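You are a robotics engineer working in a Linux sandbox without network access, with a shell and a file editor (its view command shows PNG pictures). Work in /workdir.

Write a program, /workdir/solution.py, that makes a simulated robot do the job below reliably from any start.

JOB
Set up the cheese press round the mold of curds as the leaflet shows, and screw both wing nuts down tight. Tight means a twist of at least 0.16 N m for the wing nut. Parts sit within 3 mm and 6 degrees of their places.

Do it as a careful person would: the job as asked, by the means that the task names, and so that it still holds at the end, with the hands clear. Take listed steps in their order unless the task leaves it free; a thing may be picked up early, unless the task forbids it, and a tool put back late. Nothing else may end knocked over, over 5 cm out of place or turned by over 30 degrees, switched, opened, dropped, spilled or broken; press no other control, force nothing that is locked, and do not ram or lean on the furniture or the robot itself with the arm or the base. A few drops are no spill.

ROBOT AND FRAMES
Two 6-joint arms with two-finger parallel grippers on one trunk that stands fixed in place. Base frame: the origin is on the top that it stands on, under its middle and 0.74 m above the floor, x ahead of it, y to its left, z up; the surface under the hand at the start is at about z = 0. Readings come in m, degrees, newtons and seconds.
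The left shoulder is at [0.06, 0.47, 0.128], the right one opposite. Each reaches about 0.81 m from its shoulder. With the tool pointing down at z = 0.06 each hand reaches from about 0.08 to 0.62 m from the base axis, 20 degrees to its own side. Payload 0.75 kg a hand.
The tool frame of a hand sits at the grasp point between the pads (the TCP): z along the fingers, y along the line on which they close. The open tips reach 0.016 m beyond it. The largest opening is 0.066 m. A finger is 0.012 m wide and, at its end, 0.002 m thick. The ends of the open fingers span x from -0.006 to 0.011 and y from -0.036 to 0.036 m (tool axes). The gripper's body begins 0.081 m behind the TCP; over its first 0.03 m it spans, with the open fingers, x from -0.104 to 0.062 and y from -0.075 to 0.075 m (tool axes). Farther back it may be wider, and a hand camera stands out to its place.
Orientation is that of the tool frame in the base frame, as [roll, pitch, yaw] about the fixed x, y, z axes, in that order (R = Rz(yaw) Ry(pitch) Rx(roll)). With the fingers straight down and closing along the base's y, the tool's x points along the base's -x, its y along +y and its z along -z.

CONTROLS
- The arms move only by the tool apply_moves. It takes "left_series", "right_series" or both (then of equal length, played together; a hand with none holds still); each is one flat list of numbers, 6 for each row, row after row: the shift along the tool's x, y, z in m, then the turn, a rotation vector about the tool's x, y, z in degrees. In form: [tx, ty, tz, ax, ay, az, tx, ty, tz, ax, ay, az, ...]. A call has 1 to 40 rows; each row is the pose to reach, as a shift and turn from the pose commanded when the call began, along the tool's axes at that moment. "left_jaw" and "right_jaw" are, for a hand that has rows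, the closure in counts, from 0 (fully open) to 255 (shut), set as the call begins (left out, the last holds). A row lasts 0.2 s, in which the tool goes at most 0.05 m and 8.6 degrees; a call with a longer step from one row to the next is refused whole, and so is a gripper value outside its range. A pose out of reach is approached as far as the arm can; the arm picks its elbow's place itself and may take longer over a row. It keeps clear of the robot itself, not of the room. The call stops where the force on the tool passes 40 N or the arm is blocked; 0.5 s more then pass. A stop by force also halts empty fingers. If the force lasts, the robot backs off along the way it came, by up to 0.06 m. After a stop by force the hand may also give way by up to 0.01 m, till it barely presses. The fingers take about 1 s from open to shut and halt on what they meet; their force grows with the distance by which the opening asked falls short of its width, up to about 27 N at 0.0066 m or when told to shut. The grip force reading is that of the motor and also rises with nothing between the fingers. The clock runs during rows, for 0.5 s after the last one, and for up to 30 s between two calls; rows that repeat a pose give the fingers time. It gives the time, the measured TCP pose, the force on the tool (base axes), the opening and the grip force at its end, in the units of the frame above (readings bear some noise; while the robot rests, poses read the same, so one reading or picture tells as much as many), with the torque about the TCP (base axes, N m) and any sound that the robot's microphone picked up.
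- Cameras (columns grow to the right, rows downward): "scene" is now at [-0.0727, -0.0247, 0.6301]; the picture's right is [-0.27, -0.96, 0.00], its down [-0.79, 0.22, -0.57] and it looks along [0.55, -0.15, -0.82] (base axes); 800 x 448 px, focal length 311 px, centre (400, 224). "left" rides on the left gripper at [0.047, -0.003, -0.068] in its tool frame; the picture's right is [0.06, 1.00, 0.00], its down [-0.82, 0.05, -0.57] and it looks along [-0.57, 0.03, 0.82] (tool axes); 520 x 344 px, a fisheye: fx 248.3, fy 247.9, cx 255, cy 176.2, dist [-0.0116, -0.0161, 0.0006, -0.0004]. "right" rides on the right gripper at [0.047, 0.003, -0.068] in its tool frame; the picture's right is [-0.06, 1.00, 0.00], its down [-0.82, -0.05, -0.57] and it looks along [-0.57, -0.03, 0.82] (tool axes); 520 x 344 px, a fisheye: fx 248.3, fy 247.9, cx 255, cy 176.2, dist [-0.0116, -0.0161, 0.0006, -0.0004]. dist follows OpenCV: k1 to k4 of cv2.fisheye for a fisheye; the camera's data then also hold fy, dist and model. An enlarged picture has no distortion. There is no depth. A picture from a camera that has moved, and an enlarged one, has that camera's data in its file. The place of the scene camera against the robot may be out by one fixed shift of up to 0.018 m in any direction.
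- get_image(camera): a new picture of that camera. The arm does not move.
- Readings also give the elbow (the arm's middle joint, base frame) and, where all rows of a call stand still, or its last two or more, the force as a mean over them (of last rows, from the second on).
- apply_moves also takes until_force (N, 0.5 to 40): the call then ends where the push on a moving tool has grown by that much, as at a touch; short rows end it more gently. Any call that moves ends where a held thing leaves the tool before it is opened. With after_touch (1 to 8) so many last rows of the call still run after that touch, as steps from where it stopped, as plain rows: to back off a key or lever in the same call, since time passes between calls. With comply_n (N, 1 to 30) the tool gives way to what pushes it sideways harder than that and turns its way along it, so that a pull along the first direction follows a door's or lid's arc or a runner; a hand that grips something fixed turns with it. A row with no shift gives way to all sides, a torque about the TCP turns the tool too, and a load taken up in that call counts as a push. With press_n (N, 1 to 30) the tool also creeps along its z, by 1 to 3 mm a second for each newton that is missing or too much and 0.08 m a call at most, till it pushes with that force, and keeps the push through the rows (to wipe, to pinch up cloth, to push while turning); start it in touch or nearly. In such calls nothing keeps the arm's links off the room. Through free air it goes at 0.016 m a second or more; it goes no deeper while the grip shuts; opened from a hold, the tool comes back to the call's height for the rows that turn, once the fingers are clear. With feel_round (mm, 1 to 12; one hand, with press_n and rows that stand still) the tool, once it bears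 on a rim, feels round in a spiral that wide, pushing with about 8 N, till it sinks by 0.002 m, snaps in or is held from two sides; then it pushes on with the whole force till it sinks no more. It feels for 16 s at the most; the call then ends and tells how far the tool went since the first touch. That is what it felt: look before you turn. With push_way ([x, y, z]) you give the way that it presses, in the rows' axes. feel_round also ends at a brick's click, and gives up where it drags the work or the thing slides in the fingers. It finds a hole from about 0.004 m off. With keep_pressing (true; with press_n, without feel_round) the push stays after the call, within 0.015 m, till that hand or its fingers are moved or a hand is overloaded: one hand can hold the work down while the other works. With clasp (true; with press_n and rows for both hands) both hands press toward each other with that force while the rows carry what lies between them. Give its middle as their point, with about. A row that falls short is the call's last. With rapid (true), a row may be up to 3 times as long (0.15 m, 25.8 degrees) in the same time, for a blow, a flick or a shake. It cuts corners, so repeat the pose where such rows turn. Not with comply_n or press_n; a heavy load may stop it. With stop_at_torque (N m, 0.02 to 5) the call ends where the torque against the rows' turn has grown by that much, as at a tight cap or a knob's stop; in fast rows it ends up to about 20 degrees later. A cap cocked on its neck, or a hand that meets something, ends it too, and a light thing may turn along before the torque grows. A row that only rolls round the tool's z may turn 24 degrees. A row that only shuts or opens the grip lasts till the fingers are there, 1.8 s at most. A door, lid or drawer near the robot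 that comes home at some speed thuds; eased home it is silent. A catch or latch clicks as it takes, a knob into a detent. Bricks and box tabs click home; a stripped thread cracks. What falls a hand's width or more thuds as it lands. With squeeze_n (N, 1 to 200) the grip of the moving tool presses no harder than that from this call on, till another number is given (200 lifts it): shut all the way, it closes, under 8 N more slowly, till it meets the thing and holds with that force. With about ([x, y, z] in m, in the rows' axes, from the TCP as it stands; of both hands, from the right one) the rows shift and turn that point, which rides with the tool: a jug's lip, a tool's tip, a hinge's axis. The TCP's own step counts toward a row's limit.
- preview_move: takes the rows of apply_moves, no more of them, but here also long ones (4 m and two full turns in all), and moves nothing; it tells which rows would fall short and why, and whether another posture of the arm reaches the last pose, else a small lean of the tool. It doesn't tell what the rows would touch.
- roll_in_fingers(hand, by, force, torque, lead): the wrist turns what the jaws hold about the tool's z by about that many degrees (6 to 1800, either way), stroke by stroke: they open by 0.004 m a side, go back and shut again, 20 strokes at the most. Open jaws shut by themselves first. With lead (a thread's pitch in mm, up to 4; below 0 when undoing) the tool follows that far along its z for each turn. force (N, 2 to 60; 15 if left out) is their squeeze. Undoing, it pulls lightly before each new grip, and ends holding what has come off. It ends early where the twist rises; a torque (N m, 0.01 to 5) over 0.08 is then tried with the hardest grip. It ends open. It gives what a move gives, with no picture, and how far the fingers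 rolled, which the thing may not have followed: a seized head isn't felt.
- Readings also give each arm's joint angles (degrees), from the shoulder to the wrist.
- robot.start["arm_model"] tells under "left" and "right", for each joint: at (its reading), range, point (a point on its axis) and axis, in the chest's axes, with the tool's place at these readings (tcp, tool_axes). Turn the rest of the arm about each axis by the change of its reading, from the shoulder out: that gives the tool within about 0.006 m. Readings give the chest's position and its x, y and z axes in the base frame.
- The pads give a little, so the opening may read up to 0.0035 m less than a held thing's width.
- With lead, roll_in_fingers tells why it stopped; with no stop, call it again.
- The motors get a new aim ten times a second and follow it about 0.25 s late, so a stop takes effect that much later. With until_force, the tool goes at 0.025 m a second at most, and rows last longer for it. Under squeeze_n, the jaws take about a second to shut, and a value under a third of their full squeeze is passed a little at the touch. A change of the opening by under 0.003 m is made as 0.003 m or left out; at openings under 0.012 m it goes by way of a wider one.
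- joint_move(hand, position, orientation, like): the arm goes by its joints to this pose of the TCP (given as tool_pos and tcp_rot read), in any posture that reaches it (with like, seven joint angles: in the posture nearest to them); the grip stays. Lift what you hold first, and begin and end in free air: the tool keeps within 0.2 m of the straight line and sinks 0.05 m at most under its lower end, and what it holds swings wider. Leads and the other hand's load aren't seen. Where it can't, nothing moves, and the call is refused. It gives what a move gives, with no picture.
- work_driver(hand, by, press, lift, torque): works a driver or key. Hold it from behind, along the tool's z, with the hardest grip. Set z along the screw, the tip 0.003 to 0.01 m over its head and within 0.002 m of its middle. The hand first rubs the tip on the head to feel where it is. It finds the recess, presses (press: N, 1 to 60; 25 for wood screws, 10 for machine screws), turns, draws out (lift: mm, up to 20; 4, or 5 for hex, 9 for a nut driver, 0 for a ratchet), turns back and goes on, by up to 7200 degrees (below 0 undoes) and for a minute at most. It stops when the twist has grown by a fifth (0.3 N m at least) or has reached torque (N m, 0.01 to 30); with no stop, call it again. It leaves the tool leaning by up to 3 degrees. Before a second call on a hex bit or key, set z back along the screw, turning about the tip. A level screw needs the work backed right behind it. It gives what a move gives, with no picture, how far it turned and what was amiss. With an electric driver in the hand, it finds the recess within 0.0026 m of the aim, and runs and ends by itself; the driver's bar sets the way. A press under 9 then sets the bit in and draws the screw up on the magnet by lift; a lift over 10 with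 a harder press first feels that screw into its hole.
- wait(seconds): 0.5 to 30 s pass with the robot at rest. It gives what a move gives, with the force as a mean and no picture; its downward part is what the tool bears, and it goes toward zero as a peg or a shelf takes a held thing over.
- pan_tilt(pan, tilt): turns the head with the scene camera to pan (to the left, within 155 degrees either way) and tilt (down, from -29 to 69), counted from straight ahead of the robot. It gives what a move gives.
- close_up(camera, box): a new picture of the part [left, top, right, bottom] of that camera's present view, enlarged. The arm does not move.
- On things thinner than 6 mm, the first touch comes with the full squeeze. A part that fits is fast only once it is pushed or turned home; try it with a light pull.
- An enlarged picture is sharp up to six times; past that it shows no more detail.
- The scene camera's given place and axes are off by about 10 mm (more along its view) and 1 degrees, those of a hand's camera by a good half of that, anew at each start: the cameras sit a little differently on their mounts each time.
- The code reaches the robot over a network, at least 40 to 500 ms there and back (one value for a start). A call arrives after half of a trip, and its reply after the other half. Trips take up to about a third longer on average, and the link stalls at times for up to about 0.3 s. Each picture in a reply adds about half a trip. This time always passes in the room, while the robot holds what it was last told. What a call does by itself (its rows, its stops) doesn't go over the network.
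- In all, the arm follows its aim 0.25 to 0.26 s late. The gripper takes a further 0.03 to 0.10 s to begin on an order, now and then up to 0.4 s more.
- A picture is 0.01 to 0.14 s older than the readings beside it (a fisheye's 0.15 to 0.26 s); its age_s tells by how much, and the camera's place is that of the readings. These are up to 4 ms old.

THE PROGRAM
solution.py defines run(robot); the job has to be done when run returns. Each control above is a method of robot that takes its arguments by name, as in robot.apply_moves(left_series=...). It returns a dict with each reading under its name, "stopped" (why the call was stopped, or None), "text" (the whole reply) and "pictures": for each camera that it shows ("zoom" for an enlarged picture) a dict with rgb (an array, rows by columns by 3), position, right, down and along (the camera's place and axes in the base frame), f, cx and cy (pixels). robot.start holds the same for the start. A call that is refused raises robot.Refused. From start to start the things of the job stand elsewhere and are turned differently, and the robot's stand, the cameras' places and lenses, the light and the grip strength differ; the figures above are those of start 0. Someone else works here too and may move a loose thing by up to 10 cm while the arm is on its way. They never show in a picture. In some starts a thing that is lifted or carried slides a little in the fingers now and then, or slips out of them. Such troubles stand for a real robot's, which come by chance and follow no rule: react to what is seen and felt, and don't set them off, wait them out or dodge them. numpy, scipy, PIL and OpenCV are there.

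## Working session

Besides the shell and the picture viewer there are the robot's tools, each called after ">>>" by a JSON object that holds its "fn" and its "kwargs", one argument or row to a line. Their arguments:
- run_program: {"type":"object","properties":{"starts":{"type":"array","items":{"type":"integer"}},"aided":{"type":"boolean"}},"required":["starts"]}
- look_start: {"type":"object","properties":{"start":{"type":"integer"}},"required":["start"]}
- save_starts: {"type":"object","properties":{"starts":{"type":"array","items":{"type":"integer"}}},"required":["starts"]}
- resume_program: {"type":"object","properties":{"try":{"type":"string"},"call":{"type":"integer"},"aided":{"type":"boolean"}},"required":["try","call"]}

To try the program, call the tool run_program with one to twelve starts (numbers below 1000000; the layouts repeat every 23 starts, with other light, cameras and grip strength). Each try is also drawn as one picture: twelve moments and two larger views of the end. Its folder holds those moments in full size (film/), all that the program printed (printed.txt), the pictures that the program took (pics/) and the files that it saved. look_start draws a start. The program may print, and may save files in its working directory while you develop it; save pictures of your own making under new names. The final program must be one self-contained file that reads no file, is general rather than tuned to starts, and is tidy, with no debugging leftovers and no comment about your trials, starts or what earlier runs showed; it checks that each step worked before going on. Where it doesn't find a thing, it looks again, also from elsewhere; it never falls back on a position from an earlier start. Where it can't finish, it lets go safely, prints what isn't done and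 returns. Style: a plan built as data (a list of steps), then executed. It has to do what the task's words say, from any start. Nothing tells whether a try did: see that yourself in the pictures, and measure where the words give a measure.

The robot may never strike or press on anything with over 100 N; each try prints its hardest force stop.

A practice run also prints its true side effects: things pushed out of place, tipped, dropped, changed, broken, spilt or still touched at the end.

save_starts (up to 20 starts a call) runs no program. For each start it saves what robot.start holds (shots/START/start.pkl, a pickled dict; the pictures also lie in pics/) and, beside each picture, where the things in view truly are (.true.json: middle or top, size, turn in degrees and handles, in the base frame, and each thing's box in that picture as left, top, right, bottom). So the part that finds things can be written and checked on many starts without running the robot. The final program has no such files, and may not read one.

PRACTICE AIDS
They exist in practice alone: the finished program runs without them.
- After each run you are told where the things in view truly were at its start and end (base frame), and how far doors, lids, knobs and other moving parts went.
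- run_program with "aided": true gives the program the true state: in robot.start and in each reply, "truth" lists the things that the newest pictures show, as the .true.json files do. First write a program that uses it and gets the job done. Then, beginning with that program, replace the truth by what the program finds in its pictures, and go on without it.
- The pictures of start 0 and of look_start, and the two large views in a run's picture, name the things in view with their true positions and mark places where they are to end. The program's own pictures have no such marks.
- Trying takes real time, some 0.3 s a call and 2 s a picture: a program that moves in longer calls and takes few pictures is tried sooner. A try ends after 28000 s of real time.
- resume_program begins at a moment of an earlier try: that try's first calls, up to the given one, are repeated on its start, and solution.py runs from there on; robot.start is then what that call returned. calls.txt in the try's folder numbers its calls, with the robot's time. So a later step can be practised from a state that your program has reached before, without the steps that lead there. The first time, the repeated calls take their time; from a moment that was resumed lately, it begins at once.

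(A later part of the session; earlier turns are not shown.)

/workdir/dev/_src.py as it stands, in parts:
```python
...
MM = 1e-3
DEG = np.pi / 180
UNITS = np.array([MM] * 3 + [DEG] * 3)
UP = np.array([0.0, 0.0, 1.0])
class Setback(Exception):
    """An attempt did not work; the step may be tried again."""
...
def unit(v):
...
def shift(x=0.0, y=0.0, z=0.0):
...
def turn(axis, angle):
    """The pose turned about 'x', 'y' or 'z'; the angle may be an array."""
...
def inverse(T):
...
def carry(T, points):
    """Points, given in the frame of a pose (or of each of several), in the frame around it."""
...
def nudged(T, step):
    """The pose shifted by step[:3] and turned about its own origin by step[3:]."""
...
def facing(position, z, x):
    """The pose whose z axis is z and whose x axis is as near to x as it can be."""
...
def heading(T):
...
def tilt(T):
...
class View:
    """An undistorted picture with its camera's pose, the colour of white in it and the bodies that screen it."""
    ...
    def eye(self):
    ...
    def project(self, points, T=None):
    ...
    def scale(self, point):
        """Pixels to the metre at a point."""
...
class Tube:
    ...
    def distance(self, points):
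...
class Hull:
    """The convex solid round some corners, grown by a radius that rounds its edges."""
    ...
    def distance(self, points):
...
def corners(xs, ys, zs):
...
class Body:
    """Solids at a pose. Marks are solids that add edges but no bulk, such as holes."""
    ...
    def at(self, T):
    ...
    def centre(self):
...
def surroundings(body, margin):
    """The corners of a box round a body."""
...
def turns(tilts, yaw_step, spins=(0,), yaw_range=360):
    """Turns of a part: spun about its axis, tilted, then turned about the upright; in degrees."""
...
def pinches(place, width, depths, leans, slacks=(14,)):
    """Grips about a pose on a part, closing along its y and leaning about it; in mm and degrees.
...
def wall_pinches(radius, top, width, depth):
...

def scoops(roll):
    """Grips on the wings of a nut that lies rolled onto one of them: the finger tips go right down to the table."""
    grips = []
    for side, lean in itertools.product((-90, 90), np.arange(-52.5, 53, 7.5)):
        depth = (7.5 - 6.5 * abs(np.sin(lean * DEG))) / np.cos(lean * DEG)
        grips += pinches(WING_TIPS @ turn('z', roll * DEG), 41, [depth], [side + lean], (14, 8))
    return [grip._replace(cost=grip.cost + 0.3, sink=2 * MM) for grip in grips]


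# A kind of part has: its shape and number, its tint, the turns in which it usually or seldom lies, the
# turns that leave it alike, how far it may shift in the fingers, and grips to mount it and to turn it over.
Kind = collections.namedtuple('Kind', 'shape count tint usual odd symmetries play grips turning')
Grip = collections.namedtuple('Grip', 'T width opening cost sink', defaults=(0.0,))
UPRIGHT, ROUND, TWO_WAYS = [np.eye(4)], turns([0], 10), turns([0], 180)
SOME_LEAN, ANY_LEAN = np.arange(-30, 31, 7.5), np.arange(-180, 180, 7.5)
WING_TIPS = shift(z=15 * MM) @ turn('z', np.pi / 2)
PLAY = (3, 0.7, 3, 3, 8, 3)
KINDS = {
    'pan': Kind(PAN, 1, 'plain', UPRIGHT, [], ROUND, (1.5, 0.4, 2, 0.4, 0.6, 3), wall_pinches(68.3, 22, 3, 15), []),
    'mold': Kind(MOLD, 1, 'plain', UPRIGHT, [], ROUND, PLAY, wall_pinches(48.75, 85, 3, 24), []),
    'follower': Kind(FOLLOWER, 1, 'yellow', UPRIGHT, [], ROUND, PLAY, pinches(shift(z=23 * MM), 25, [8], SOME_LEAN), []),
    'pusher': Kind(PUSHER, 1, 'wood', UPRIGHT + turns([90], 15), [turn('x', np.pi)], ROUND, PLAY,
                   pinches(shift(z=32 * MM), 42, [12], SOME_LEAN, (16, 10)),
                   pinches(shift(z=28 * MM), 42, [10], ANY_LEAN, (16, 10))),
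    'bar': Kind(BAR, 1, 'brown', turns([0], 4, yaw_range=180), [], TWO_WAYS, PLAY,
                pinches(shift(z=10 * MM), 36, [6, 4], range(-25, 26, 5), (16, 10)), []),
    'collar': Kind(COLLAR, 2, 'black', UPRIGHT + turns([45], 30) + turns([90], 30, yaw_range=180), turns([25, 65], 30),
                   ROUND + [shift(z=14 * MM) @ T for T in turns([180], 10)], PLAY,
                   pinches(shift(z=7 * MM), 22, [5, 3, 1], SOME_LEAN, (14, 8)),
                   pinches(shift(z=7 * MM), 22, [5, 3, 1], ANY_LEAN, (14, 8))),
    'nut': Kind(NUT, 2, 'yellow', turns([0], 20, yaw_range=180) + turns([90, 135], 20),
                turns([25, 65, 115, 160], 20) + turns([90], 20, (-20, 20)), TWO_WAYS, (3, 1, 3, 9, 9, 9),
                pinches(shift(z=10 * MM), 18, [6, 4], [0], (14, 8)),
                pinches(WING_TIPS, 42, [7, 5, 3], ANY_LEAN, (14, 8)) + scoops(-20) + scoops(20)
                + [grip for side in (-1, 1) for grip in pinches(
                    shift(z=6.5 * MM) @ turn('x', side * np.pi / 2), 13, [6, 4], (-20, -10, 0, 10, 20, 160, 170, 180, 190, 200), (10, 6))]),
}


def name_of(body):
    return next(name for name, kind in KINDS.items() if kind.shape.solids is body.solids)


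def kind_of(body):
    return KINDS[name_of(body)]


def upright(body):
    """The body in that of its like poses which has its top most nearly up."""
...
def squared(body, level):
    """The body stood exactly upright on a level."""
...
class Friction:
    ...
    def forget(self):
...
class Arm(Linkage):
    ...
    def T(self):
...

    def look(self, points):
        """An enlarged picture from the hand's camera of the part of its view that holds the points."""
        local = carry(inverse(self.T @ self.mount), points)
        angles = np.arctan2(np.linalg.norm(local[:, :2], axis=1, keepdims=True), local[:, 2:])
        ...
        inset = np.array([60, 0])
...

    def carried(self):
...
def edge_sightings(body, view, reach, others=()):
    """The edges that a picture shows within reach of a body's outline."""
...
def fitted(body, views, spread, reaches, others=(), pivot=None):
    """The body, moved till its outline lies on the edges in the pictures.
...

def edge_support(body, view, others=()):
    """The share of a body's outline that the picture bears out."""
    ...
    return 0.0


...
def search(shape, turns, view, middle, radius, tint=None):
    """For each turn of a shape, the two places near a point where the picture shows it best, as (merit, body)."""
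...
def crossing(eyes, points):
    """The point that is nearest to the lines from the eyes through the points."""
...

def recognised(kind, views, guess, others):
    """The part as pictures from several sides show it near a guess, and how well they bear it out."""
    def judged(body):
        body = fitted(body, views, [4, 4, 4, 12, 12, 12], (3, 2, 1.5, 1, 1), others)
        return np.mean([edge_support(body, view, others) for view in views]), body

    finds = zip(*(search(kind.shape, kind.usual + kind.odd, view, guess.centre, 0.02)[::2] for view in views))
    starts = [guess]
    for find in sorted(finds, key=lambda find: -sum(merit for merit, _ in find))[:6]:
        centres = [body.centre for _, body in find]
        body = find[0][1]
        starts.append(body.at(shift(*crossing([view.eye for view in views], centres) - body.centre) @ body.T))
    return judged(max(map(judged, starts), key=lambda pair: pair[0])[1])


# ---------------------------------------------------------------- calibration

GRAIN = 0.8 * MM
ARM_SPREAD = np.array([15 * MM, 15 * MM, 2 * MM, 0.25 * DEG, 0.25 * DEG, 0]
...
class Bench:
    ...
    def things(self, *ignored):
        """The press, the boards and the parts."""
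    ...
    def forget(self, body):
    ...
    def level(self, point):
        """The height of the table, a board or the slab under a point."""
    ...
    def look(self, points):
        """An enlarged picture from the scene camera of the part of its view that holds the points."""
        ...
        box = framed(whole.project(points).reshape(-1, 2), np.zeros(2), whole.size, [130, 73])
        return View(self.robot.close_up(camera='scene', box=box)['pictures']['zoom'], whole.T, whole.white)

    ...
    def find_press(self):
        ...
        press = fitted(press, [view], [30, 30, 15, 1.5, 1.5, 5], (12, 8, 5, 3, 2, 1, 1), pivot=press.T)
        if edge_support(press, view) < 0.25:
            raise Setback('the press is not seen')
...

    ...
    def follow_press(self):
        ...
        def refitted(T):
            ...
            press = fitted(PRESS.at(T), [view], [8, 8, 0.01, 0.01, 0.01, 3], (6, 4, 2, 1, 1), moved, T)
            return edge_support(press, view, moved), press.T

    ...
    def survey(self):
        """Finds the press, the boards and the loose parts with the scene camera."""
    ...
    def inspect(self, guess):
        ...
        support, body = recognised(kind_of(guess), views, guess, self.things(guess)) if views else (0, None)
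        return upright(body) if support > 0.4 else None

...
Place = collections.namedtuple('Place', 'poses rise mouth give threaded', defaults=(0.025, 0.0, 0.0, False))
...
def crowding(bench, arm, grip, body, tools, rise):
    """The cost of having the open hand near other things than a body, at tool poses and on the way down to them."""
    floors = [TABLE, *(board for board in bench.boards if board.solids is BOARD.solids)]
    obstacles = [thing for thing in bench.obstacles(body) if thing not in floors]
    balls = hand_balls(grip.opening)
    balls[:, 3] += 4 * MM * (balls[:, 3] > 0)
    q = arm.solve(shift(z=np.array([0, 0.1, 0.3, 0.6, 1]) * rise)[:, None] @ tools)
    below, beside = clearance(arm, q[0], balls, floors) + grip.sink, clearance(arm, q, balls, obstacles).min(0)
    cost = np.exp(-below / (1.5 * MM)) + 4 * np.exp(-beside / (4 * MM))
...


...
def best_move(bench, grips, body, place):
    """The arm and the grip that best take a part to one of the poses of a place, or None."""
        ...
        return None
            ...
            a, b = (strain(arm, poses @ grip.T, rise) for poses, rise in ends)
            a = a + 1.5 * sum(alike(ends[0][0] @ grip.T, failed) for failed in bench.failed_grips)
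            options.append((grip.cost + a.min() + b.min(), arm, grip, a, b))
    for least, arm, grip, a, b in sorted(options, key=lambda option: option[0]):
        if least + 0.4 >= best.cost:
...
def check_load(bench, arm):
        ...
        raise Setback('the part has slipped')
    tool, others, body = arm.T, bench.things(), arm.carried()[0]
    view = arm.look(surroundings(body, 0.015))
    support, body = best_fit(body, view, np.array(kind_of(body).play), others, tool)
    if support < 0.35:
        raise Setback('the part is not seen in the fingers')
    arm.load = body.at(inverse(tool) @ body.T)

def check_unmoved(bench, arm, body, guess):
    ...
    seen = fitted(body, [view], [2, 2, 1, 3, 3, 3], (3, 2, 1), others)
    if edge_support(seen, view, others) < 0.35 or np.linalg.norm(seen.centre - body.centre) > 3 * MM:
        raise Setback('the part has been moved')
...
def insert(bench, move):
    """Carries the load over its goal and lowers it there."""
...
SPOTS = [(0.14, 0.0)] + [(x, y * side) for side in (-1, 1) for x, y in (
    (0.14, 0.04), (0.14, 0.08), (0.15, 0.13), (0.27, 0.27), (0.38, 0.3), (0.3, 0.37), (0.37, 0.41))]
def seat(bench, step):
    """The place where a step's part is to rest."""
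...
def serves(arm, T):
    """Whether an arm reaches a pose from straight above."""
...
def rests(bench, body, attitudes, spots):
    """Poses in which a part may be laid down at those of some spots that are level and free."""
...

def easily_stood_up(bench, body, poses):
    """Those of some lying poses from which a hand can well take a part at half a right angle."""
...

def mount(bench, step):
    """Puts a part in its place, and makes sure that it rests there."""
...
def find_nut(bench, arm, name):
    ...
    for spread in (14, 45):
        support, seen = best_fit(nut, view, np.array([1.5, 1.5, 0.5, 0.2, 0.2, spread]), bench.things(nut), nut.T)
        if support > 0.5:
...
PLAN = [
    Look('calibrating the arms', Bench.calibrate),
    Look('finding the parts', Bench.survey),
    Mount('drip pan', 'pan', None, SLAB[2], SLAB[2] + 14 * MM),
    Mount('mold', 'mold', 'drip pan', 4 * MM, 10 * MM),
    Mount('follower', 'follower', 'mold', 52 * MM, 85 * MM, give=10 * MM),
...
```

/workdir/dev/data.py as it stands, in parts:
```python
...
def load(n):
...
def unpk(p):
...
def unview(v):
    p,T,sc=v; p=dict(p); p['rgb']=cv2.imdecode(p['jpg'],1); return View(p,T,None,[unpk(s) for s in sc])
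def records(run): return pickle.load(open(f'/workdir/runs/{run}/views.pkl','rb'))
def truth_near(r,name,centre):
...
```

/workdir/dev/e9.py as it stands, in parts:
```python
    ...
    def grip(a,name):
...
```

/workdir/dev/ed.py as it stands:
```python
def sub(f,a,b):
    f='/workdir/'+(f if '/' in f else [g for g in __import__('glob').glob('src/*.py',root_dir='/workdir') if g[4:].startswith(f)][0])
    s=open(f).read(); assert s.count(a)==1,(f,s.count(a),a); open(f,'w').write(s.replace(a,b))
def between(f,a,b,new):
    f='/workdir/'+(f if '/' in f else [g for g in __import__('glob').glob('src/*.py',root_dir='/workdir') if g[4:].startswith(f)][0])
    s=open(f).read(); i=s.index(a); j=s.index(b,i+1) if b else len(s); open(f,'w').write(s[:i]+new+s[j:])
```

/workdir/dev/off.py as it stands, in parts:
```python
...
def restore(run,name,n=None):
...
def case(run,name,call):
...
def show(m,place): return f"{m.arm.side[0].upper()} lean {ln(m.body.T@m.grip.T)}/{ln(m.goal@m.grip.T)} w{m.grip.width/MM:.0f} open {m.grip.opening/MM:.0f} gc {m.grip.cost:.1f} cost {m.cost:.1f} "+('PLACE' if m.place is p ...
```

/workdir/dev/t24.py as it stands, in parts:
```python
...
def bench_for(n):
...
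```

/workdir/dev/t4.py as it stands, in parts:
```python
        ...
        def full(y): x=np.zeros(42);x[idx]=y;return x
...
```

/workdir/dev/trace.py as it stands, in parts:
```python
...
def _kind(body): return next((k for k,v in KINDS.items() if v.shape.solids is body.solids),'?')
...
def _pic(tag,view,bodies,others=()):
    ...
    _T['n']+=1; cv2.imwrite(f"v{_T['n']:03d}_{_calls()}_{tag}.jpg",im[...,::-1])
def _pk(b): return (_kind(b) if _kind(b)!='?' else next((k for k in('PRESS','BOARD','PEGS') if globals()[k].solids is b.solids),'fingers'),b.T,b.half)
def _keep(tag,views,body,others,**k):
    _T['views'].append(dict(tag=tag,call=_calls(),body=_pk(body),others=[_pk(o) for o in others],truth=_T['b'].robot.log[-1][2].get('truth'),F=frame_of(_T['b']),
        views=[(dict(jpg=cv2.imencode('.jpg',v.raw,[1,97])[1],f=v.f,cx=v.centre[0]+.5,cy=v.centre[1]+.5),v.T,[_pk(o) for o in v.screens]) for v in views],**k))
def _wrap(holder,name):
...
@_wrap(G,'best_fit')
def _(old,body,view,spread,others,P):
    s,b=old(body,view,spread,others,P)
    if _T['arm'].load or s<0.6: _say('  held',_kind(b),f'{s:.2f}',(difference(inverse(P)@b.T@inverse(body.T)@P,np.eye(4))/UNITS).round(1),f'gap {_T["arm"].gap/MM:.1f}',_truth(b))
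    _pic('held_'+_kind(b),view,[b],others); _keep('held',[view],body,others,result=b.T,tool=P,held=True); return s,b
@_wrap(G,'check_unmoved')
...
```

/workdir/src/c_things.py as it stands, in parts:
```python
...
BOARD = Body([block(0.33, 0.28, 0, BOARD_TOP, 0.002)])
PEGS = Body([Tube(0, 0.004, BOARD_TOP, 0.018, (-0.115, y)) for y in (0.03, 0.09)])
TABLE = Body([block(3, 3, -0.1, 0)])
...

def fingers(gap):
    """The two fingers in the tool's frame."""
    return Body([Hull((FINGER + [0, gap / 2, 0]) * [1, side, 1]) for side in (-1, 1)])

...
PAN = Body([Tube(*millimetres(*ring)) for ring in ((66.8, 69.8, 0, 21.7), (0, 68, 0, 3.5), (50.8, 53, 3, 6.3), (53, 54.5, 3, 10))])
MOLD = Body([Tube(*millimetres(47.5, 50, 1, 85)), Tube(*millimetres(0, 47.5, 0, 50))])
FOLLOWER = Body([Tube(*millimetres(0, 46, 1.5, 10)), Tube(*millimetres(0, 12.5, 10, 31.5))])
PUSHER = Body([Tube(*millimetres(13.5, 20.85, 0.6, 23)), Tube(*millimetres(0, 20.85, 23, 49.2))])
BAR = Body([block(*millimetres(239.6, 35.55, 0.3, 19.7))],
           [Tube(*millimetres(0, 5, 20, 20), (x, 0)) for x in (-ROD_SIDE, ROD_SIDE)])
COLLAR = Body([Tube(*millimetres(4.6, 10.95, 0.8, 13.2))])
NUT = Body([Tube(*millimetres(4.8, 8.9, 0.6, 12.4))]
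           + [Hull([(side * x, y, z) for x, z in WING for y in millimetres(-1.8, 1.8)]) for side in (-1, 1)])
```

View /tmp/m.png

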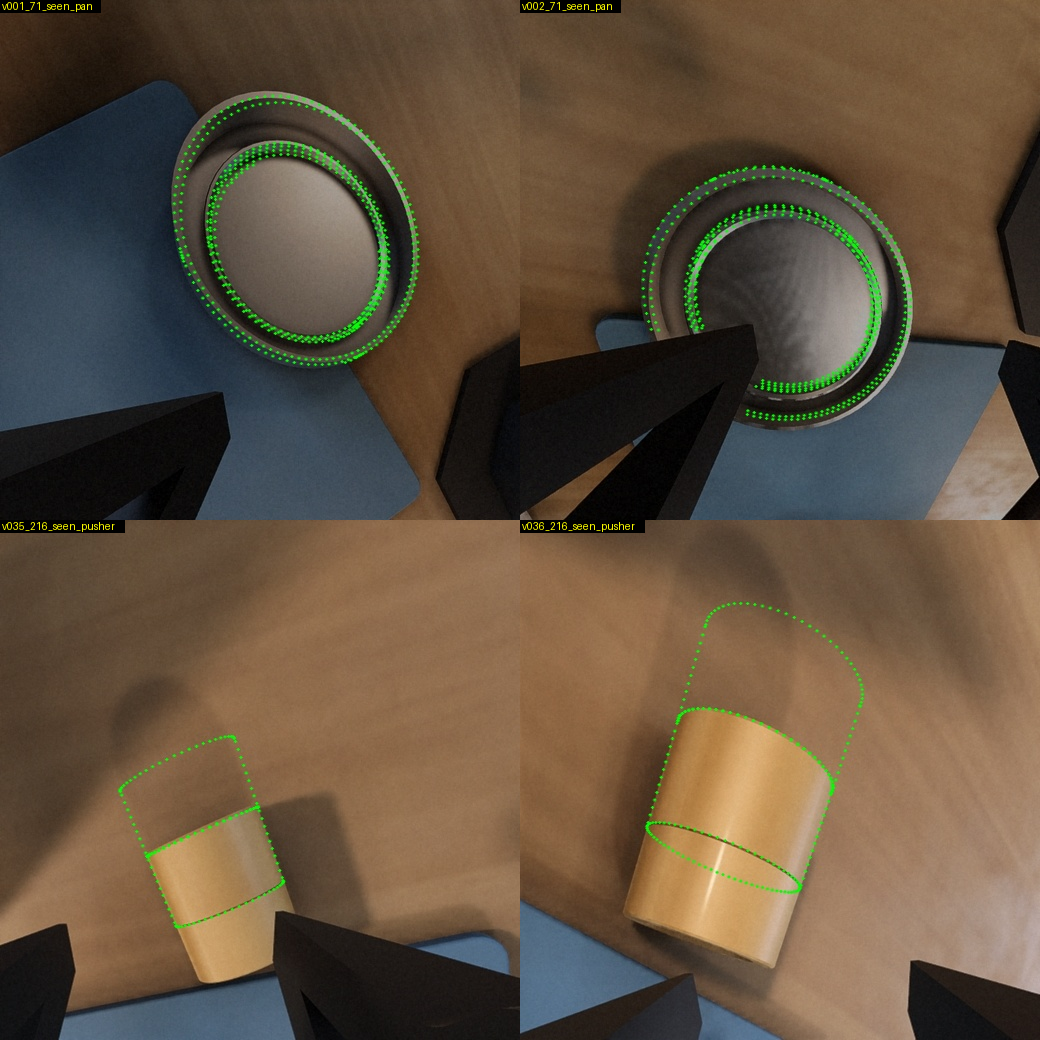

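```bash
cd /workdir; cp -r src /tmp/src_bak2; python3 - <<'E'
import sys; sys.path.insert(0,'dev')
from ed import *
between('f_fit','def edge_support','zzzz' and None,'''def edge_support(body, views, others=()):
    """The share of a body's outline that some pictures bear out."""
    total = 0.0
    for view in views:
        for _, points, pixels, _, weights in edge_sightings(body, view, 1.2 * MM, others):
            misses = np.linalg.norm(view.project(points) - pixels, axis=1)
            total += np.mean(weights * np.exp(-(misses / (1 + 0.5 * MM * view.scale(body.centre))) ** 2))
    return total / len(views)


def best_fit(body, views, spread, others, pivot):
    """The fit that some pictures bear out best, tried from several sides of a guess, as (support, body)."""
    def fit(step):
        start = body.at(pivot @ nudged(np.eye(4), 1.4 * step * UNITS) @ inverse(pivot) @ body.T)
        found = fitted(start, views, spread, (3, 2, 1, 1), others, pivot)
        return edge_support(found, views, others) - 0.05 * step.any(), found

    steps = [np.zeros(6), *np.diag(spread), *-np.diag(spread)]
    return max((fit(step) for step in steps), key=lambda pair: pair[0])
''')
between('f_search','def recognised',None,'''def recognised(kind, views, guess, others):
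    """The part as pictures from several sides show it near a guess, and how well they bear it out."""
    def judged(body):
        body = fitted(body, views, [4, 4, 4, 12, 12, 12], (3, 2, 1.5, 1, 1), others)
        skin = body.skin(5 * MM)
        sunk, afloat = -skin[:, 2].min(), min(other.distance(skin).min() for other in (TABLE, *others))
        return edge_support(body, views, others) - max(sunk - 2.5 * MM, afloat - 5 * MM, 0) / 0.02, body

    radius = np.clip(0.85 * np.linalg.norm(guess.half), 0.02, 0.033)
    finds = zip(*(search(kind.shape, kind.usual + kind.odd, view, guess.centre, radius)[::2] for view in views))
    starts = [guess]
    for find in sorted(finds, key=lambda find: -sum(merit for merit, _ in find))[:6]:
        centres = [body.centre for _, body in find]
        body = find[0][1]
        starts.append(body.at(shift(*crossing([view.eye for view in views], centres) - body.centre) @ body.T))
    body = max(map(judged, starts), key=lambda pair: pair[0])[1]
    return judged(best_fit(body, views, np.full(6, 3.5), others, shift(*body.centre))[1])
''')
sub('h_bench','edge_support(press, view) <','edge_support(press, [view]) <')
sub('h_bench','edge_support(press, view, moved)','edge_support(press, [view], moved)')
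sub('h_bench','support > 0.4 else','support > 0.5 else')
sub('i_handle','edge_support(seen, view, others)','edge_support(seen, [view], others)')
sub('k_plan','best_fit(nut, view, ','best_fit(nut, [view], ')
between('i_handle','    tool, others, body = arm.T','    if support < 0.35','''    tool, others, body = arm.T, bench.things(), arm.carried()[0]
    views = [arm.look(surroundings(body, 0.015))]
    if body.half.max() > 0.1:
        views.append(bench.look(surroundings(body, 0.015), [fingers(arm.gap).at(tool), HAND.at(tool)]))
    support, body = best_fit(body, views, np.array(kind_of(body).play), others, tool)
''')
sub('h_bench','def look(self, points):','def look(self, points, screens=()):')
sub('h_bench',"whole.T, whole.white)","whole.T, whole.white, screens)")
sub('c_things','\n\ndef fingers(gap)','HAND = Body([Hull(corners((-0.11, 0.07), (-0.075, 0.075), (-0.2, -0.06)))])\n\n\ndef fingers(gap)')
# grips
between('c_zkinds','def scoops','# A kind of part','''def scoops(roll):
    """Grips on the wings of a nut that lies rolled onto one of them: the finger tips go right down to the table."""
    grips = []
    for side, lean in itertools.product((-90, 90), np.arange(-15, 16, 7.5)):
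        depth = (7.5 - 6.5 * abs(np.sin(lean * DEG))) / np.cos(lean * DEG)
        grips += pinches(WING_TIPS @ turn('z', roll * DEG), 41, [depth], [side + lean], (14, 8))
    return [grip._replace(cost=grip.cost + 0.3, sink=2 * MM) for grip in grips]


''')
between('c_zkinds','# A kind of part','def name_of','''# A kind of part has: its shape and number, its tint, the turns in which it usually or seldom lies, the
# turns that leave it alike, how far it may shift in the fingers, grips to mount it and to turn it over,
# and the tilts from which it settles upright when it is let go.
Kind = collections.namedtuple('Kind', 'shape count tint usual odd symmetries play grips turning settling',
                              defaults=([], [0]))
Grip = collections.namedtuple('Grip', 'T width opening cost sink', defaults=(0.0,))
UPRIGHT, ROUND, TWO_WAYS = [np.eye(4)], turns([0], 10), turns([0], 180)
SOME_LEAN, ANY_LEAN = np.arange(-30, 31, 7.5), np.arange(-180, 180, 7.5)
ALONG_X = turn('z', np.pi / 2)
WING_TIPS = shift(z=15 * MM) @ ALONG_X
HUB_FACES = [grip for side in (-1, 1) for way in (0, 180) for grip in pinches(
    shift(z=6.5 * MM) @ turn('x', side * np.pi / 2), 13, [6, 3, 0, -2], way + np.arange(-20, 21, 10), (10, 6))]
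PLAY = (3, 0.7, 3, 3, 8, 3)
KINDS = {
    'pan': Kind(PAN, 1, 'plain', UPRIGHT, turns([7], 45), ROUND, (1.5, 0.4, 2, 0.4, 0.6, 3),
                wall_pinches(68.3, 22, 3, 15)),
    'mold': Kind(MOLD, 1, 'plain', UPRIGHT, turns([8], 45), ROUND, PLAY, wall_pinches(48.75, 85, 3, 24)),
    'follower': Kind(FOLLOWER, 1, 'yellow', UPRIGHT, turns([10], 45), ROUND, PLAY,
                     pinches(shift(z=23 * MM), 25, [8], SOME_LEAN)),
    'pusher': Kind(PUSHER, 1, 'wood', UPRIGHT + turns([90], 15), [turn('x', np.pi), *turns([20], 45)], ROUND, PLAY,
                   pinches(shift(z=32 * MM), 42, [12], SOME_LEAN, (16, 10)),
                   pinches(shift(z=28 * MM) @ ALONG_X, 42, [10, 6], ANY_LEAN, (16, 10)), [0, 10]),
    'bar': Kind(BAR, 1, 'brown', turns([0], 4, yaw_range=180), [], TWO_WAYS, PLAY,
                pinches(shift(z=10 * MM), 36, [6, 4], range(-25, 26, 5), (16, 10))),
    'collar': Kind(COLLAR, 2, 'black', UPRIGHT + turns([45], 30) + turns([90], 30, yaw_range=180), turns([25, 65], 30),
                   ROUND + [shift(z=14 * MM) @ T for T in turns([180], 10)], PLAY,
                   pinches(shift(z=7 * MM), 22, [5, 3, 1], SOME_LEAN, (14, 8)),
                   pinches(shift(z=7 * MM) @ ALONG_X, 22, [5, 3, 1], ANY_LEAN, (14, 8)), [0, 15, 30]),
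    'nut': Kind(NUT, 2, 'yellow', turns([0], 20, yaw_range=180) + turns([90, 135], 20),
                turns([25, 65, 115, 160], 20) + turns([90], 20, (-20, 20)), TWO_WAYS, (3, 1, 3, 9, 9, 9),
                pinches(shift(z=10 * MM), 18, [6, 4], [0], (14, 8)),
                pinches(WING_TIPS, 42, [7, 5, 3], ANY_LEAN, (14, 8)) + scoops(-20) + scoops(20) + HUB_FACES,
                [0, 15, 30]),
}


''')
sub('i_handle',"for failed in bench.failed_grips)\n","for failed in bench.failed_grips)\n            b = b + 4 * (ends[1][0][:, 2, 1] * ends[1][0][:, 2, 2]) ** 2\n")
between('k_plan','def easily_stood_up','def mount','''def toward_arm(bench, poses):
    """Those of some lying poses whose top points to the shoulder of an arm that reaches them."""
    chosen = np.zeros(len(poses), bool)
    for arm in bench.arms:
        ways = (arm.shoulder - poses)[:, :2, 3]
        chosen |= ((unit(ways) * poses[:, :2, 2]).sum(1) > np.cos(25 * DEG)) & (np.linalg.norm(ways, axis=1) < 0.5)
    return poses[chosen]


def next_move(bench, body, place):
    """The move that brings a part to its place, or else stands it up within reach of that, or lays it better."""
    kind, grips = kind_of(body), kind_of(body).turning or kind_of(body).grips
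    arms = [arm for arm in bench.arms if serves(arm, shift(z=0.01) @ place.poses[0])] or bench.arms
    handy = [spot for spot in SPOTS if any(serves(arm, shift(*spot)) for arm in arms)]
    move = best_move(bench, kind.grips, body, place)
    move = move or best_move(bench, grips, body, Place(rests(bench, body, turns(kind.settling, 15), handy)))
    if kind.turning and (not move or (move.place is not place and move.cost > 6)):
        lying = toward_arm(bench, rests(bench, body, turns([90], 15), SPOTS))
        move = best_move(bench, grips, body, Place(lying)) or move
    if not move:
        raise Setback('no grip is free')
    return move


''')
sub('dev/trace.py','''def _(old,body,view,spread,others,P):
    s,b=old(body,view,spread,others,P)
''','''def _(old,body,views,spread,others,P):
    s,b=old(body,views,spread,others,P)
    if spread[0]==3.5: return s,b
''')
sub('dev/trace.py',"""    _pic('held_'+_kind(b),view,[b],others); _keep('held',[view],""","""    for view in views: _pic('held_'+_kind(b),view,[b],others)
    _keep('held',views,""")
sub('dev/trace.py',"for k in('PRESS','BOARD','PEGS')","for k in('PRESS','BOARD','PEGS','HAND')")
sub('dev/trace.py',"[_pk(o) for o in v.screens]) for v in views]","[_pk(o) for o in v.screens],v.white) for v in views]")
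sub('dev/data.py',"p,T,sc=v; p=dict(p); p['rgb']=cv2.imdecode(p['jpg'],1); return View(p,T,None,","p,T,sc,*w=v; p=dict(p); p['rgb']=cv2.imdecode(p['jpg'],1); return View(p,T,w[0] if w else None,")
E
cd dev; cat > t30.py <<'E'
from off import *
for run,name,call in (('025_start0','left collar',348),('025_start16','pusher',180),('025_start19','left wing nut',496),('025_start19','right wing nut',410),('025_start19','right wing nut',430)):
    b,body,place=case(run,name,call); t=time.time(); print(run,call,show(next_move(b,body,place),place),round(time.time()-t,1))
for run in ('025_start0','025_start16','025_start19'):
    for r in records(run):
        if r['tag']!='seen': continue
        name=r['body'][0]; old=KINDS[name].shape.at(r['result']); t0=time.time()
        t=truth_near(r,name,old.centre); c=carry(r['F'],t['centre']) if t else np.zeros(3)
        if np.linalg.norm(old.centre-c)<.002 and r['call']%3: continue
        s,body=recognised(KINDS[name],[unview(v) for v in r['views']],unpk(r['body']),[unpk(o) for o in r['others']])
        print(run[4:],r['call'],name,f'{s:.2f}',(body.centre-c)/MM,round(tilt(body.T)/DEG),t and t['tilt'],round(time.time()-t0,1),flush=True)
E
python3 t30.py; cat t24.py t16.py | head -60
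```

```text
025_start0 348 R lean 20/22 w22 open 36 gc 0.0 cost 2.2 @[142.   3.] tilt 30 0.4
025_start16 180 R lean 20/15 w42 open 58 gc 0.0 cost 1.3 @[147.  56.] tilt 90 0.3
025_start19 496 R lean 19/0 w13 open 23 gc 0.8 cost 2.0 @[137. -11.] tilt 90 1.1
025_start19 410 R lean 9/10 w13 open 23 gc 0.3 cost 0.8 @[146. -70.] tilt 90 1.0
025_start19 430 R lean 15/47 w41 open 55 gc 0.3 cost 3.1 @[ 378. -306.] tilt 30 0.3
start0 71 pan 0.85 [ 0.1  -0.64 -0.44] 7 7 4.6
start0 102 mold 0.73 [-0.04  0.43 -1.11] 0 0 3.6
start0 132 mold 0.74 [-0.28 -0.31 -1.03] 0 0 3.6
start0 180 pusher 0.85 [ 0.58 -0.56 -0.43] 0 0 3.1
start0 228 bar 0.86 [0.01 0.78 0.14] 2 0 2.6
start0 348 collar 0.82 [-0.11 -0.07  0.74] 33 30 2.5
start0 357 collar 0.37 [ 271.13  769.28 -163.2 ] 54 0 2.8
start0 369 collar 0.63 [ 208.51  -49.44 -175.14] 12 0 2.1
start0 378 collar 0.39 [ 266.05  761.29 -156.25] 89 0 2.3
start0 391 collar 0.34 [ 206.58  -50.61 -162.62] 49 0 2.3
start0 400 collar 0.26 [ 256.28  763.93 -161.91] 39 0 2.1
start0 413 collar 0.43 [ 250.41  777.43 -167.29] 19 0 2.1
start0 422 collar 0.22 [ 207.67  -53.57 -175.08] 4 0 1.6
start16 66 pan 0.75 [ 0.43 -0.15  0.3 ] 1 0 4.7
start16 180 pusher 0.87 [ 0.56 -0.79  0.6 ] 89 90 3.3
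start16 189 pusher 0.85 [ 0.11 -0.48  0.4 ] 90 90 3.2
start16 198 pusher 0.90 [ 0.44 -0.53  0.84] 89 90 3.5
start16 207 pusher 0.86 [ 0.74 -0.41  0.17] 88 90 4.0
start16 216 pusher 0.12 [ 16.62 -10.82  -2.05] 92 90 3.5
start16 408 collar 0.85 [-0.27 -0.32 -0.22] 0 0 3.5
start16 534 nut 0.79 [ 0.96 -1.15 -0.14] 92 90 5.2
start16 570 nut 0.81 [ 0.57 -0.9   0.36] 127 126 4.5
start16 720 nut 0.77 [-0.02 -0.89 -0.7 ] 91 90 5.2
start19 63 pan 0.81 [ 0.34 -0.35  0.36] 0 0 5.2
start19 96 mold 0.77 [-0.11 -0.31 -0.71] 0 0 3.9
start19 123 mold 0.80 [ 0.37 -0.28 -0.63] 0 0 4.3
start19 129 follower 0.85 [-0.59  0.66  0.4 ] 0 0 2.3
start19 165 follower 0.77 [-0.31  0.37 -0.73] 1 0 3.1
start19 198 pusher 0.81 [-0.82  0.72 -0.04] 0 0 2.7
start19 240 bar 0.86 [-1.12  0.53 -0.56] 2 0 2.8
start19 345 collar 0.76 [ 0.17 -0.24  0.06] 4 0 3.2
start19 372 collar 0.88 [-0.01  0.44 -0.54] 1 0 2.6
start19 405 collar 0.84 [-0.15  0.74  0.09] 1 0 3.4
start19 492 nut 0.78 [-0.36  0.02  0.39] 1 0 5.1
start19 505 nut 0.26 [ 240.1    -5.84 -184.95] 119 0 4.7
start19 513 nut 0.36 [ 237.6    33.45 -185.54] 86 0 4.6
start19 522 nut 0.38 [ 239.09   36.59 -189.11] 96 0 4.7
start19 539 nut 0.28 [ 226.72    7.32 -195.4 ] 132 0 4.2
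start19 547 nut 0.39 [ 236.84   31.75 -185.89] 82 0 4.7
start19 558 nut 0.40 [ 235.36   -5.32 -185.6 ] 81 0 4.9
start19 580 nut 0.31 [ 252.98  -14.71 -193.04] 84 0 4.5
start19 588 nut 0.78 [-1.2   0.44 -1.1 ] 92 87 5.1
start19 597 nut 0.31 [ 233.61  -14.76 -193.7 ] 129 0 5.0
start19 605 nut 0.31 [ 230.53   -9.7  -186.16] 105 0 5.5
start19 637 nut 0.37 [ 245.3    23.77 -184.6 ] 78 0 4.7
start19 645 nut 0.75 [-1.1  -0.53 -1.46] 91 87 4.7
# offline survey test
from data import *
from t16 import white_of
def bench_for(n):
    d=load(n); b=Bench(Fake(n)); b.press=d['press']; w=white_of(d); b.park=lambda *a,**k:None
    for k in('over','left','right'): d[k].white=w
    b.overview=d['over']
    b.look=lambda P: d['over'] if abs(P[:,1].mean())<.15 else d['left' if P[:,1].mean()>0 else 'right']
    return b,d
if __name__=='__main__':
  for n in map(int,sys.argv[1:]):
    b,d=bench_for(n); t0=time.time(); p=b.press; b.survey(); out=[]
    for k,v in b.loose.items():
        C=[carry(d['F'],t['centre']) for t in d['truth'] if k in t['name'] and 'press' not in t['name']]
        out.append(k+':'+','.join(f'{min(np.linalg.norm((x.centre-c)[:2]) for c in C)/MM:.0f}' for x in v))
    print(n,' '.join(out),(difference(b.press,p)/UNITS).round(1) if p is not b.press else '',round(time.time()-t0),flush=True)
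from data import *
def white_of(d):
    xs=np.arange(-.07,.07,.002); ys=np.arange(-.11,.11,.002)
    return np.median(d['over'].from_above(d['press']@shift(z=.033),xs,ys).reshape(-1,3),0)
def scan(kind,view,side,white,press):
    out=[]
    R=0.06
    for x in np.arange(0.15,0.6,0.11):
        for y in np.arange(0.08,0.6,0.11)*side:
            mid=np.array([x,y,0.005+kind.body.middle[2]])
            st=np.arange(-R,R,0.002)
            t=tinted(view.from_above(shift(*mid),st,st),white,kind.tint)
            if blurred(t,2).max()<0.4: continue
            out.append(search(kind,view,mid,R,kind.usual_turns,white)[0])
    out.sort(key=lambda p:-p[0]); res=[]
    for m,b in out:
        if all(np.linalg.norm(b.centre-c.centre)>0.02 for _,c in res): res.append((m,b))
    return res
if __name__=='__main__':
  for k in sys.argv[1:]:
    kind=KINDS[k]; t0=time.time()
    for n in range(20):
        d=load(n); side=1 if k in('pan','mold') else -1
        res=scan(kind,d['left' if side>0 else 'right'],side,white_of(d),d['press'])
        C=[c for t,c,v in d['parts'] if kind_of(t)==k]
        print(k,n,' '.join(f"{m:.2f}"+(f"*{e*1e3:.0f}" if (e:=min(np.linalg.norm((b.centre-c)[:2]) for c in C))<0.02 else f"({b.centre[0]:.2f},{b.centre[1]:.2f})") for m,b in res[:len(C)+2]))
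    print((time.time()-t0)/20,'s')
```

```bash
cd /workdir; python3 - <<'E'
import sys; sys.path.insert(0,'dev')
from ed import *
sub('f_search',"""        sunk, afloat = -skin[:, 2].min(), min(other.distance(skin).min() for other in (TABLE, *others))
""","""        sunk = -min(other.distance(skin).min() for other in floors(others))
        afloat = min(other.distance(skin).min() for other in (TABLE, *others))
""")
sub('c_things','\n\ndef fingers(gap)','''

def floors(bodies):
    """The table, and the boards among some bodies."""
    return [TABLE, *(body for body in bodies if body.solids is BOARD.solids)]


def fingers(gap)''')
sub('i_handle',"""    floors = [TABLE, *(board for board in bench.boards if board.solids is BOARD.solids)]
    obstacles = [thing for thing in bench.obstacles(body) if thing not in floors]
""","""    under = floors(bench.boards)
    obstacles = [thing for thing in bench.obstacles(body) if thing not in under]
""")
sub('i_handle',"balls, floors)","balls, under)")
E
cd dev; cat > t31.py <<'E'
from off import *
r=[r for r in records('025_start16') if r['tag']=='seen' and r['call']==216][0]
kind=KINDS['pusher']; views=[unview(v) for v in r['views']]; guess=unpk(r['body']); c=carry(r['F'],truth_near(r,'pusher',guess.centre)['centre'])
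print(guess.centre-c)
w=restore('025_start16','pusher').arms[1].white
for v in views:
  v.white=w
  for tint in (None,'wood'):
    f=search(kind.shape,kind.usual+kind.odd,v,guess.centre,.033,tint); f.sort(key=lambda p:-p[0])
    print(tint,[(round(float(m),2),((b.centre-c)/MM).round().tolist(),round(np.arctan2(b.T[1,2],b.T[0,2])/DEG)) for m,b in f[:5]])
E
python3 t31.py
```

```text
[ 0.02 -0.01 -0.  ]
None [(0.4, [-10.0, -0.0, -0.0], -45), (0.39, [-9.0, 3.0, -0.0], 0), (0.39, [25.0, 3.0, -0.0], -165), (0.35, [-12.0, 6.0, -0.0], 45), (0.34, [6.0, -0.0, -0.0], 180)]
wood [(0.61, [-9.0, 3.0, -0.0], 0), (0.6, [-9.0, -0.0, -0.0], -45), (0.57, [2.0, -0.0, -0.0], 180), (0.52, [6.0, -2.0, -0.0], 0), (0.52, [7.0, 1.0, -0.0], -135)]
None [(0.37, [-2.0, 4.0, -0.0], 15), (0.35, [-5.0, 15.0, -0.0], -45), (0.34, [-4.0, -2.0, -0.0], 0), (0.33, [-4.0, -2.0, -0.0], 135), (0.31, [-5.0, 14.0, -0.0], -90)]
wood [(0.65, [-2.0, 4.0, -0.0], 15), (0.57, [-4.0, -0.0, -0.0], 0), (0.57, [-4.0, 4.0, -0.0], -165), (0.53, [-5.0, 15.0, -0.0], -45), (0.53, [-4.0, 6.0, -0.0], 90)]
```

```bash
cd /workdir; python3 - <<'E'
import sys; sys.path.insert(0,'dev')
from ed import *
sub('f_search',"guess.centre, radius)[::2]","guess.centre, radius, kind.tint)[::2]")
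sub('f_search',"""    finds = zip(*(search(kind.shape, kind.usual + kind.odd, view, guess.centre, radius, kind.tint)[::2] for view in views))
""","""    finds = zip(*(search(kind.shape, kind.usual + kind.odd, view, guess.centre, radius, kind.tint)[::2]
                  for view in views))
""")
sub('f_search',"[:6]:","[:8]:")
sub('c_zkinds',"UPRIGHT + turns([90], 15)","UPRIGHT + turns([90], 10)")
E
cd dev; cat > t30.py <<'E'
from off import *
rng=np.random.default_rng(0)
for run in sys.argv[1:]:
    b=restore(run,'drip pan'); out=[]
    for r in records(run):
        if r['tag']!='seen': continue
        name=r['body'][0]; old=KINDS[name].shape.at(r['result']); t0=time.time()
        t=truth_near(r,name,old.centre); c=carry(r['F'],t['centre']) if t else np.zeros(3)
        views=[unview(v) for v in r['views']]
        for v in views: v.white=b.arms[int(old.centre[1]<0)].white
        g=unpk(r['body']); k=KINDS[name]
        if name!='bar': g=g.at(shift(*g.centre+[*rng.normal(0,.005,2),0])@k.usual[rng.integers(len(k.usual))]@shift(*-g.middle))
        s,body=recognised(k,views,g,[unpk(o) for o in r['others']]); e=np.linalg.norm(body.centre-c)/MM; tl=tilt(upright(body).T)/DEG
        bad=(s>.5)!=(np.linalg.norm(g.centre-c)<.05) or s>.5 and (e>2 or abs(tl-t['tilt'])>6)
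        out.append(f'{name[:3]}{s:.2f}')
        if bad: print(run[4:],r['call'],name,f'{s:.2f}',(body.centre-c)/MM,round(tl),t and t['tilt'],round(time.time()-t0,1),flush=True)
    print(*out)
E
(python3 t30.py 025_start16 > /tmp/a.txt & python3 t30.py 025_start0 025_start19 > /tmp/b.txt; wait); cat /tmp/a.txt /tmp/b.txt
```

```text
pan0.75 pan0.72 mol0.74 mol0.75 fol0.87 fol0.84 pus0.86 pus0.85 pus0.89 pus0.86 pus0.84 pus0.75 pus0.78 pus0.88 bar0.83 bar0.90 col0.91 col0.83 col0.89 col0.85 nut0.77 nut0.81 nut0.80 nut0.78 nut0.80 nut0.78 nut0.81 nut0.82 nut0.81 nut0.82 nut0.77 nut0.75 nut0.80 nut0.77 nut0.85 nut0.81
start0 175 follower 0.65 [0.21 0.02 9.86] 9 0 4.2
start0 369 collar 0.62 [ 208.34  -49.42 -175.18] 12 0 2.3
pan0.85 pan0.72 mol0.69 mol0.73 fol0.86 fol0.65 pus0.81 pus0.88 pus0.83 bar0.86 bar0.80 col0.80 col0.85 col0.82 col0.24 col0.62 col0.44 col0.32 col0.23 col0.50 col0.39 col0.82
start19 165 follower 0.62 [-0.5   1.66  6.58] 5 0 3.5
pan0.81 pan0.71 mol0.77 mol0.81 fol0.85 fol0.62 pus0.84 pus0.80 pus0.90 bar0.86 bar0.87 col0.91 col0.74 col0.85 col0.88 col0.83 nut0.74 nut0.75 nut0.78 nut0.78 nut0.78 nut0.28 nut0.40 nut0.40 nut0.73 nut0.46 nut0.37 nut0.31 nut0.32 nut0.78 nut0.32 nut0.13 nut0.68 nut-0.02 nut0.75
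```

```bash
cd /workdir; python3 - <<'E'
import sys; sys.path.insert(0,'dev')
from ed import *
sub('f_search',"0) / 0.02, body","0) / 0.01, body")
sub('h_bench','support > 0.5 else','support > 0.55 else')
E
cd dev; rm -f /tmp/sv*.pkl; cat > t21.py <<'E'
# offline planning test: which moves would be made
from t24 import *
import os
def surveyed(n):
    b,d=bench_for(n); f=f'/tmp/sv{n}.pkl'
    if not os.path.exists(f):
        b.survey(); pickle.dump(([x.T for x in b.boards],{k:[x.T for x in v] for k,v in b.loose.items()}),open(f,'wb'))
    Bs,L=pickle.load(open(f,'rb')); b.boards=[s.at(T) for s,T in zip((BOARD,BOARD,PEGS),Bs)]; b.loose={k:[KINDS[k].shape.at(T) for T in v] for k,v in L.items()}
    for a in b.arms: a.shoulder=d['F']@a.shoulder
    for k in ('collar','nut','pusher'):
        C=[(t,carry(d['F'],t['centre'])) for t in d['truth'] if k in t['name'] and 'press' not in t['name']]; new=[]
        for t,c in C:
            near=[x for x in b.loose[k] if np.linalg.norm(x.centre-c)<.025]; body=near[0] if near else KINDS[k].shape
            ax=unit(body.T[:3,2]*[1,1,0]+1e-6); tl=t['tilt']*DEG
            T=facing(c,ax*np.sin(tl)+UP*np.cos(tl),np.cross(ax,UP)) if tl>.1 else shift(*c)@turn('z',heading(body.T))
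            if k=='nut' and 85<t['tilt']<95: T=T@turn('z',20*DEG*(t['foot_top_z'][1]-t['foot_top_z'][0]>.03))
            new.append(body.at(T@shift(*-body.middle)))
        b.loose[k]=new
    return b,d
if __name__=='__main__':
  for n in map(int,sys.argv[1:]):
    b,d=surveyed(n); out=[]; t0=time.time()
    ln=lambda T:round(np.arccos(-T[2,2])/DEG)
    for st in PLAN[2:11]:
        body=b.loose[st.kind][0]; s=st.kind[:3]+':'; place=seat(b,st)
        for i in range(4):
            try: m=next_move(b,body,place)
            except Setback: s+='FAIL'; break
            s+=f"{m.arm.side[0].upper()}{ln(m.body.T@m.grip.T)}/{ln(m.goal@m.grip.T)}{'h' if abs(m.grip.width-.013)<1e-4 else 's' if m.grip.sink else ''}({m.cost:.1f})"
            b.forget(body); body=body.at(m.goal); tl=tilt(m.goal)/DEG
            if m.place is place: break
            if tl<45: body=squared(body,b.level(body.centre))
            elif st.kind=='nut': body=body.at(body.T@turn('z',20*DEG))
            s+='@%d,%d'%tuple(body.centre[:2]*100)+f't{tl:.0f} '
            b.loose[st.kind].insert(0,body)
        b.forget(body); b.mounted[st.name]=body.at(place.poses[0])
        if st.kind not in('pan','mold','follower') or 'FAIL' in s or '@' in s: out.append(s)
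    print(n,' | '.join(out),round(time.time()-t0),'s',flush=True)
E
(python3 t21.py $(seq 0 9) > /tmp/a.txt 2>&1 & python3 t21.py $(seq 10 19) > /tmp/b.txt 2>&1; wait); cat /tmp/a.txt /tmp/b.txt
```

```text
0 pus:R0/0(0.3) | bar:R1/0(0.9) | col:R24/22(2.0)@37,-41t30 R0/0(1.4) | col:R15/15(2.7) | nut:R22/37(3.0)@37,-41t30 R0/0(0.4) | nut:FAIL 7 s
1 pus:R0/0(0.4) | bar:R0/0(0.9) | col:R0/0(1.4) | col:R22/22(3.1) | nut:R22/37(3.6)@38,-30t30 R0/0(0.4) | nut:R10/10h(1.1)@30,-37t90 R15/47s(3.7)@13,-8t30 L0/0(0.3) 6 s
2 pus:R15/15(0.7) | bar:R20/20(1.7) | col:R22/15(2.4) | col:L15/15(2.1) | nut:R7/52(4.1)@26,-26t30 R0/0(0.5) | nut:FAIL 9 s
3 pus:R15/15(0.7) | bar:R19/20(1.6) | col:R7/7(2.0) | col:R30/30(3.3)@14,-4t30 L0/0(1.4) | nut:R30/30(2.7)@14,-13t30 R0/0(0.4) | nut:FAIL 8 s
4 pus:R0/0(0.4) | bar:R10/10(1.1) | col:R0/0(1.4) | col:R30/30(3.7) | nut:R15/47s(3.2)@37,-41t30 R0/0(0.4) | nut:R20/0h(1.0)@30,-37t90 R15/47s(3.3)@13,-8t30 L0/0(0.3) 5 s
5 pus:R37/42(2.5)@36,-40t10 R0/0(0.3) | bar:R0/0(0.9) | col:R0/0(1.8) | col:R22/22(3.0) | nut:R7/52(4.2)@30,-37t30 R0/0(0.5) | nut:R0/20h(1.1)@30,-37t90 R10/10h(0.8)@38,-30t90 R15/47s(3.1)@13,-8t30 L0/0(0.6) 8 s
6 pus:R0/0(0.3) | bar:R0/0(0.9) | col:R0/0(1.5) | col:R15/15(2.8) | nut:R15/45(4.1)@36,-40t30 R0/0(0.4) | nut:R10/10h(1.1)@30,-37t90 R15/47s(3.5)@13,-8t30 L0/0(0.3) 6 s
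7 pus:R15/15(0.7) | bar:R20/20(1.6) | col:R0/0(1.5) | col:R0/0(0.5)@14,-4t0 L0/0(1.4) | nut:R8/7(1.0)@30,-37t90 R15/47s(3.2)@30,-37t30 R0/0(0.5) | nut:R0/0h(1.0)@30,-37t90 R15/47s(3.5)@13,-8t30 L0/0(0.3) 8 s
8 pus:R0/0(0.3) | bar:R0/0(0.9) | col:R7/7(2.1) | col:R22/22(3.0) | nut:R20/0h(1.1)@14,0t90 L10/10h(0.7)@38,30t90 L15/47s(3.2)@13,4t30 R0/0(0.4) | nut:R40/20h(2.5)@30,-37t90 R15/47s(3.5)@13,-8t30 L0/0(0.4) 10 s
9 pus:R0/0(0.3) | bar:R0/0(0.9) | col:R7/7(2.3) | col:R30/30(2.7)@14,7t30 L0/0(1.4) | nut:R30/30(2.7)@36,-40t30 R0/0(0.4) | nut:R15/45(3.5)@13,-8t30 L0/0(0.3) 7 s
10 pus:R0/0(0.4) | bar:R10/10(1.1) | col:R0/0(1.6) | col:L30/30(3.6) | nut:R22/37(2.8)@37,-29t30 R0/0(0.4) | nut:R20/0h(1.2)@30,-37t90 R15/47s(3.4)@13,-8t30 L0/0(0.3) 7 s
11 pus:R0/0(0.4) | bar:R10/10(1.1) | col:R0/0(1.4) | col:R30/30(3.7) | nut:R7/7(0.6)@30,-37t0 R0/0(0.4) | nut:R15/45(3.5)@13,-8t30 L0/0(0.4) 5 s
12 pus:R15/15(0.7) | bar:R20/20(1.7) | col:R32/37(2.8)@27,-27t30 R0/0(1.4) | col:R22/7(1.6)@14,-7t15 L0/0(1.4) | nut:R30/30(3.0)@37,-29t30 R0/0(0.4) | nut:R15/47s(3.6)@13,-8t30 L0/0(0.4) 15 s
13 pus:R0/0(0.3) | bar:R0/0(0.9) | col:R0/0(1.5) | col:R15/15(2.7) | nut:R15/47s(3.2)@36,-40t30 R0/0(0.4) | nut:R15/45(3.1)@13,-8t30 L0/0(0.3) 8 s
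14 pus:R0/0(0.3) | bar:R0/0(0.9) | col:R0/0(1.5) | col:R22/22(2.9) | nut:R53/0h(2.8)@14,0t90 L10/10h(0.7)@14,8t90 L15/47s(3.0)@13,8t30 R0/0(0.4) | nut:R41/0h(2.1)@14,4t90 L15/47s(2.9)@26,26t30 L0/0(0.4) 8 s
15 pus:R0/0(0.3) | bar:R10/10(1.1) | col:R0/0(1.5) | col:R30/30(3.8) | nut:R15/47s(3.1)@36,-40t30 R0/0(0.4) | nut:R0/0h(0.4)@30,-37t90 R15/47s(3.3)@13,-8t30 L0/0(0.3) 5 s
16 pus:R21/7(1.3)@14,8t90 L31/50(3.2)@13,8t10 R7/7(0.4) | bar:R0/0(1.0) | col:R0/0(1.6) | col:R15/15(2.8) | nut:R0/0h(0.8)@30,-37t90 R15/47s(3.1)@30,-37t30 R0/0(0.4) | nut:R37/52(4.4)@14,-8t0 L0/0(0.3) 8 s
17 pus:R45/35(2.7)@13,-8t10 L0/0(0.2) | bar:R20/20(1.6) | col:R22/22(5.4) | col:R16/15(1.3)@14,0t15 L0/0(1.4) | nut:R30/30(2.7)@26,-26t30 R0/0(0.4) | nut:R22/37(2.7)@14,0t30 L0/0(1.7) 6 s
18 pus:R15/15(0.7) | bar:R21/20(1.6) | col:R0/0(1.4) | col:R0/0(0.8)@14,-4t0 L0/0(1.4) | nut:R0/20h(2.2)@27,-27t90 R15/47s(3.0)@37,-29t30 R0/0(0.4) | nut:R7/7(0.9)@14,-8t0 L0/0(0.4) 9 s
19 pus:R42/42(3.8)@14,-4t10 L0/0(0.2) | bar:R20/20(1.6) | col:R0/0(1.6) | col:R15/0(1.3)@13,0t15 L0/0(1.4) | nut:R4/23(2.0)@37,-30t15 R0/0(0.4) | nut:R10/10h(0.8)@14,-8t90 R15/47s(3.0)@13,-8t30 L0/0(0.4) 11 s
```

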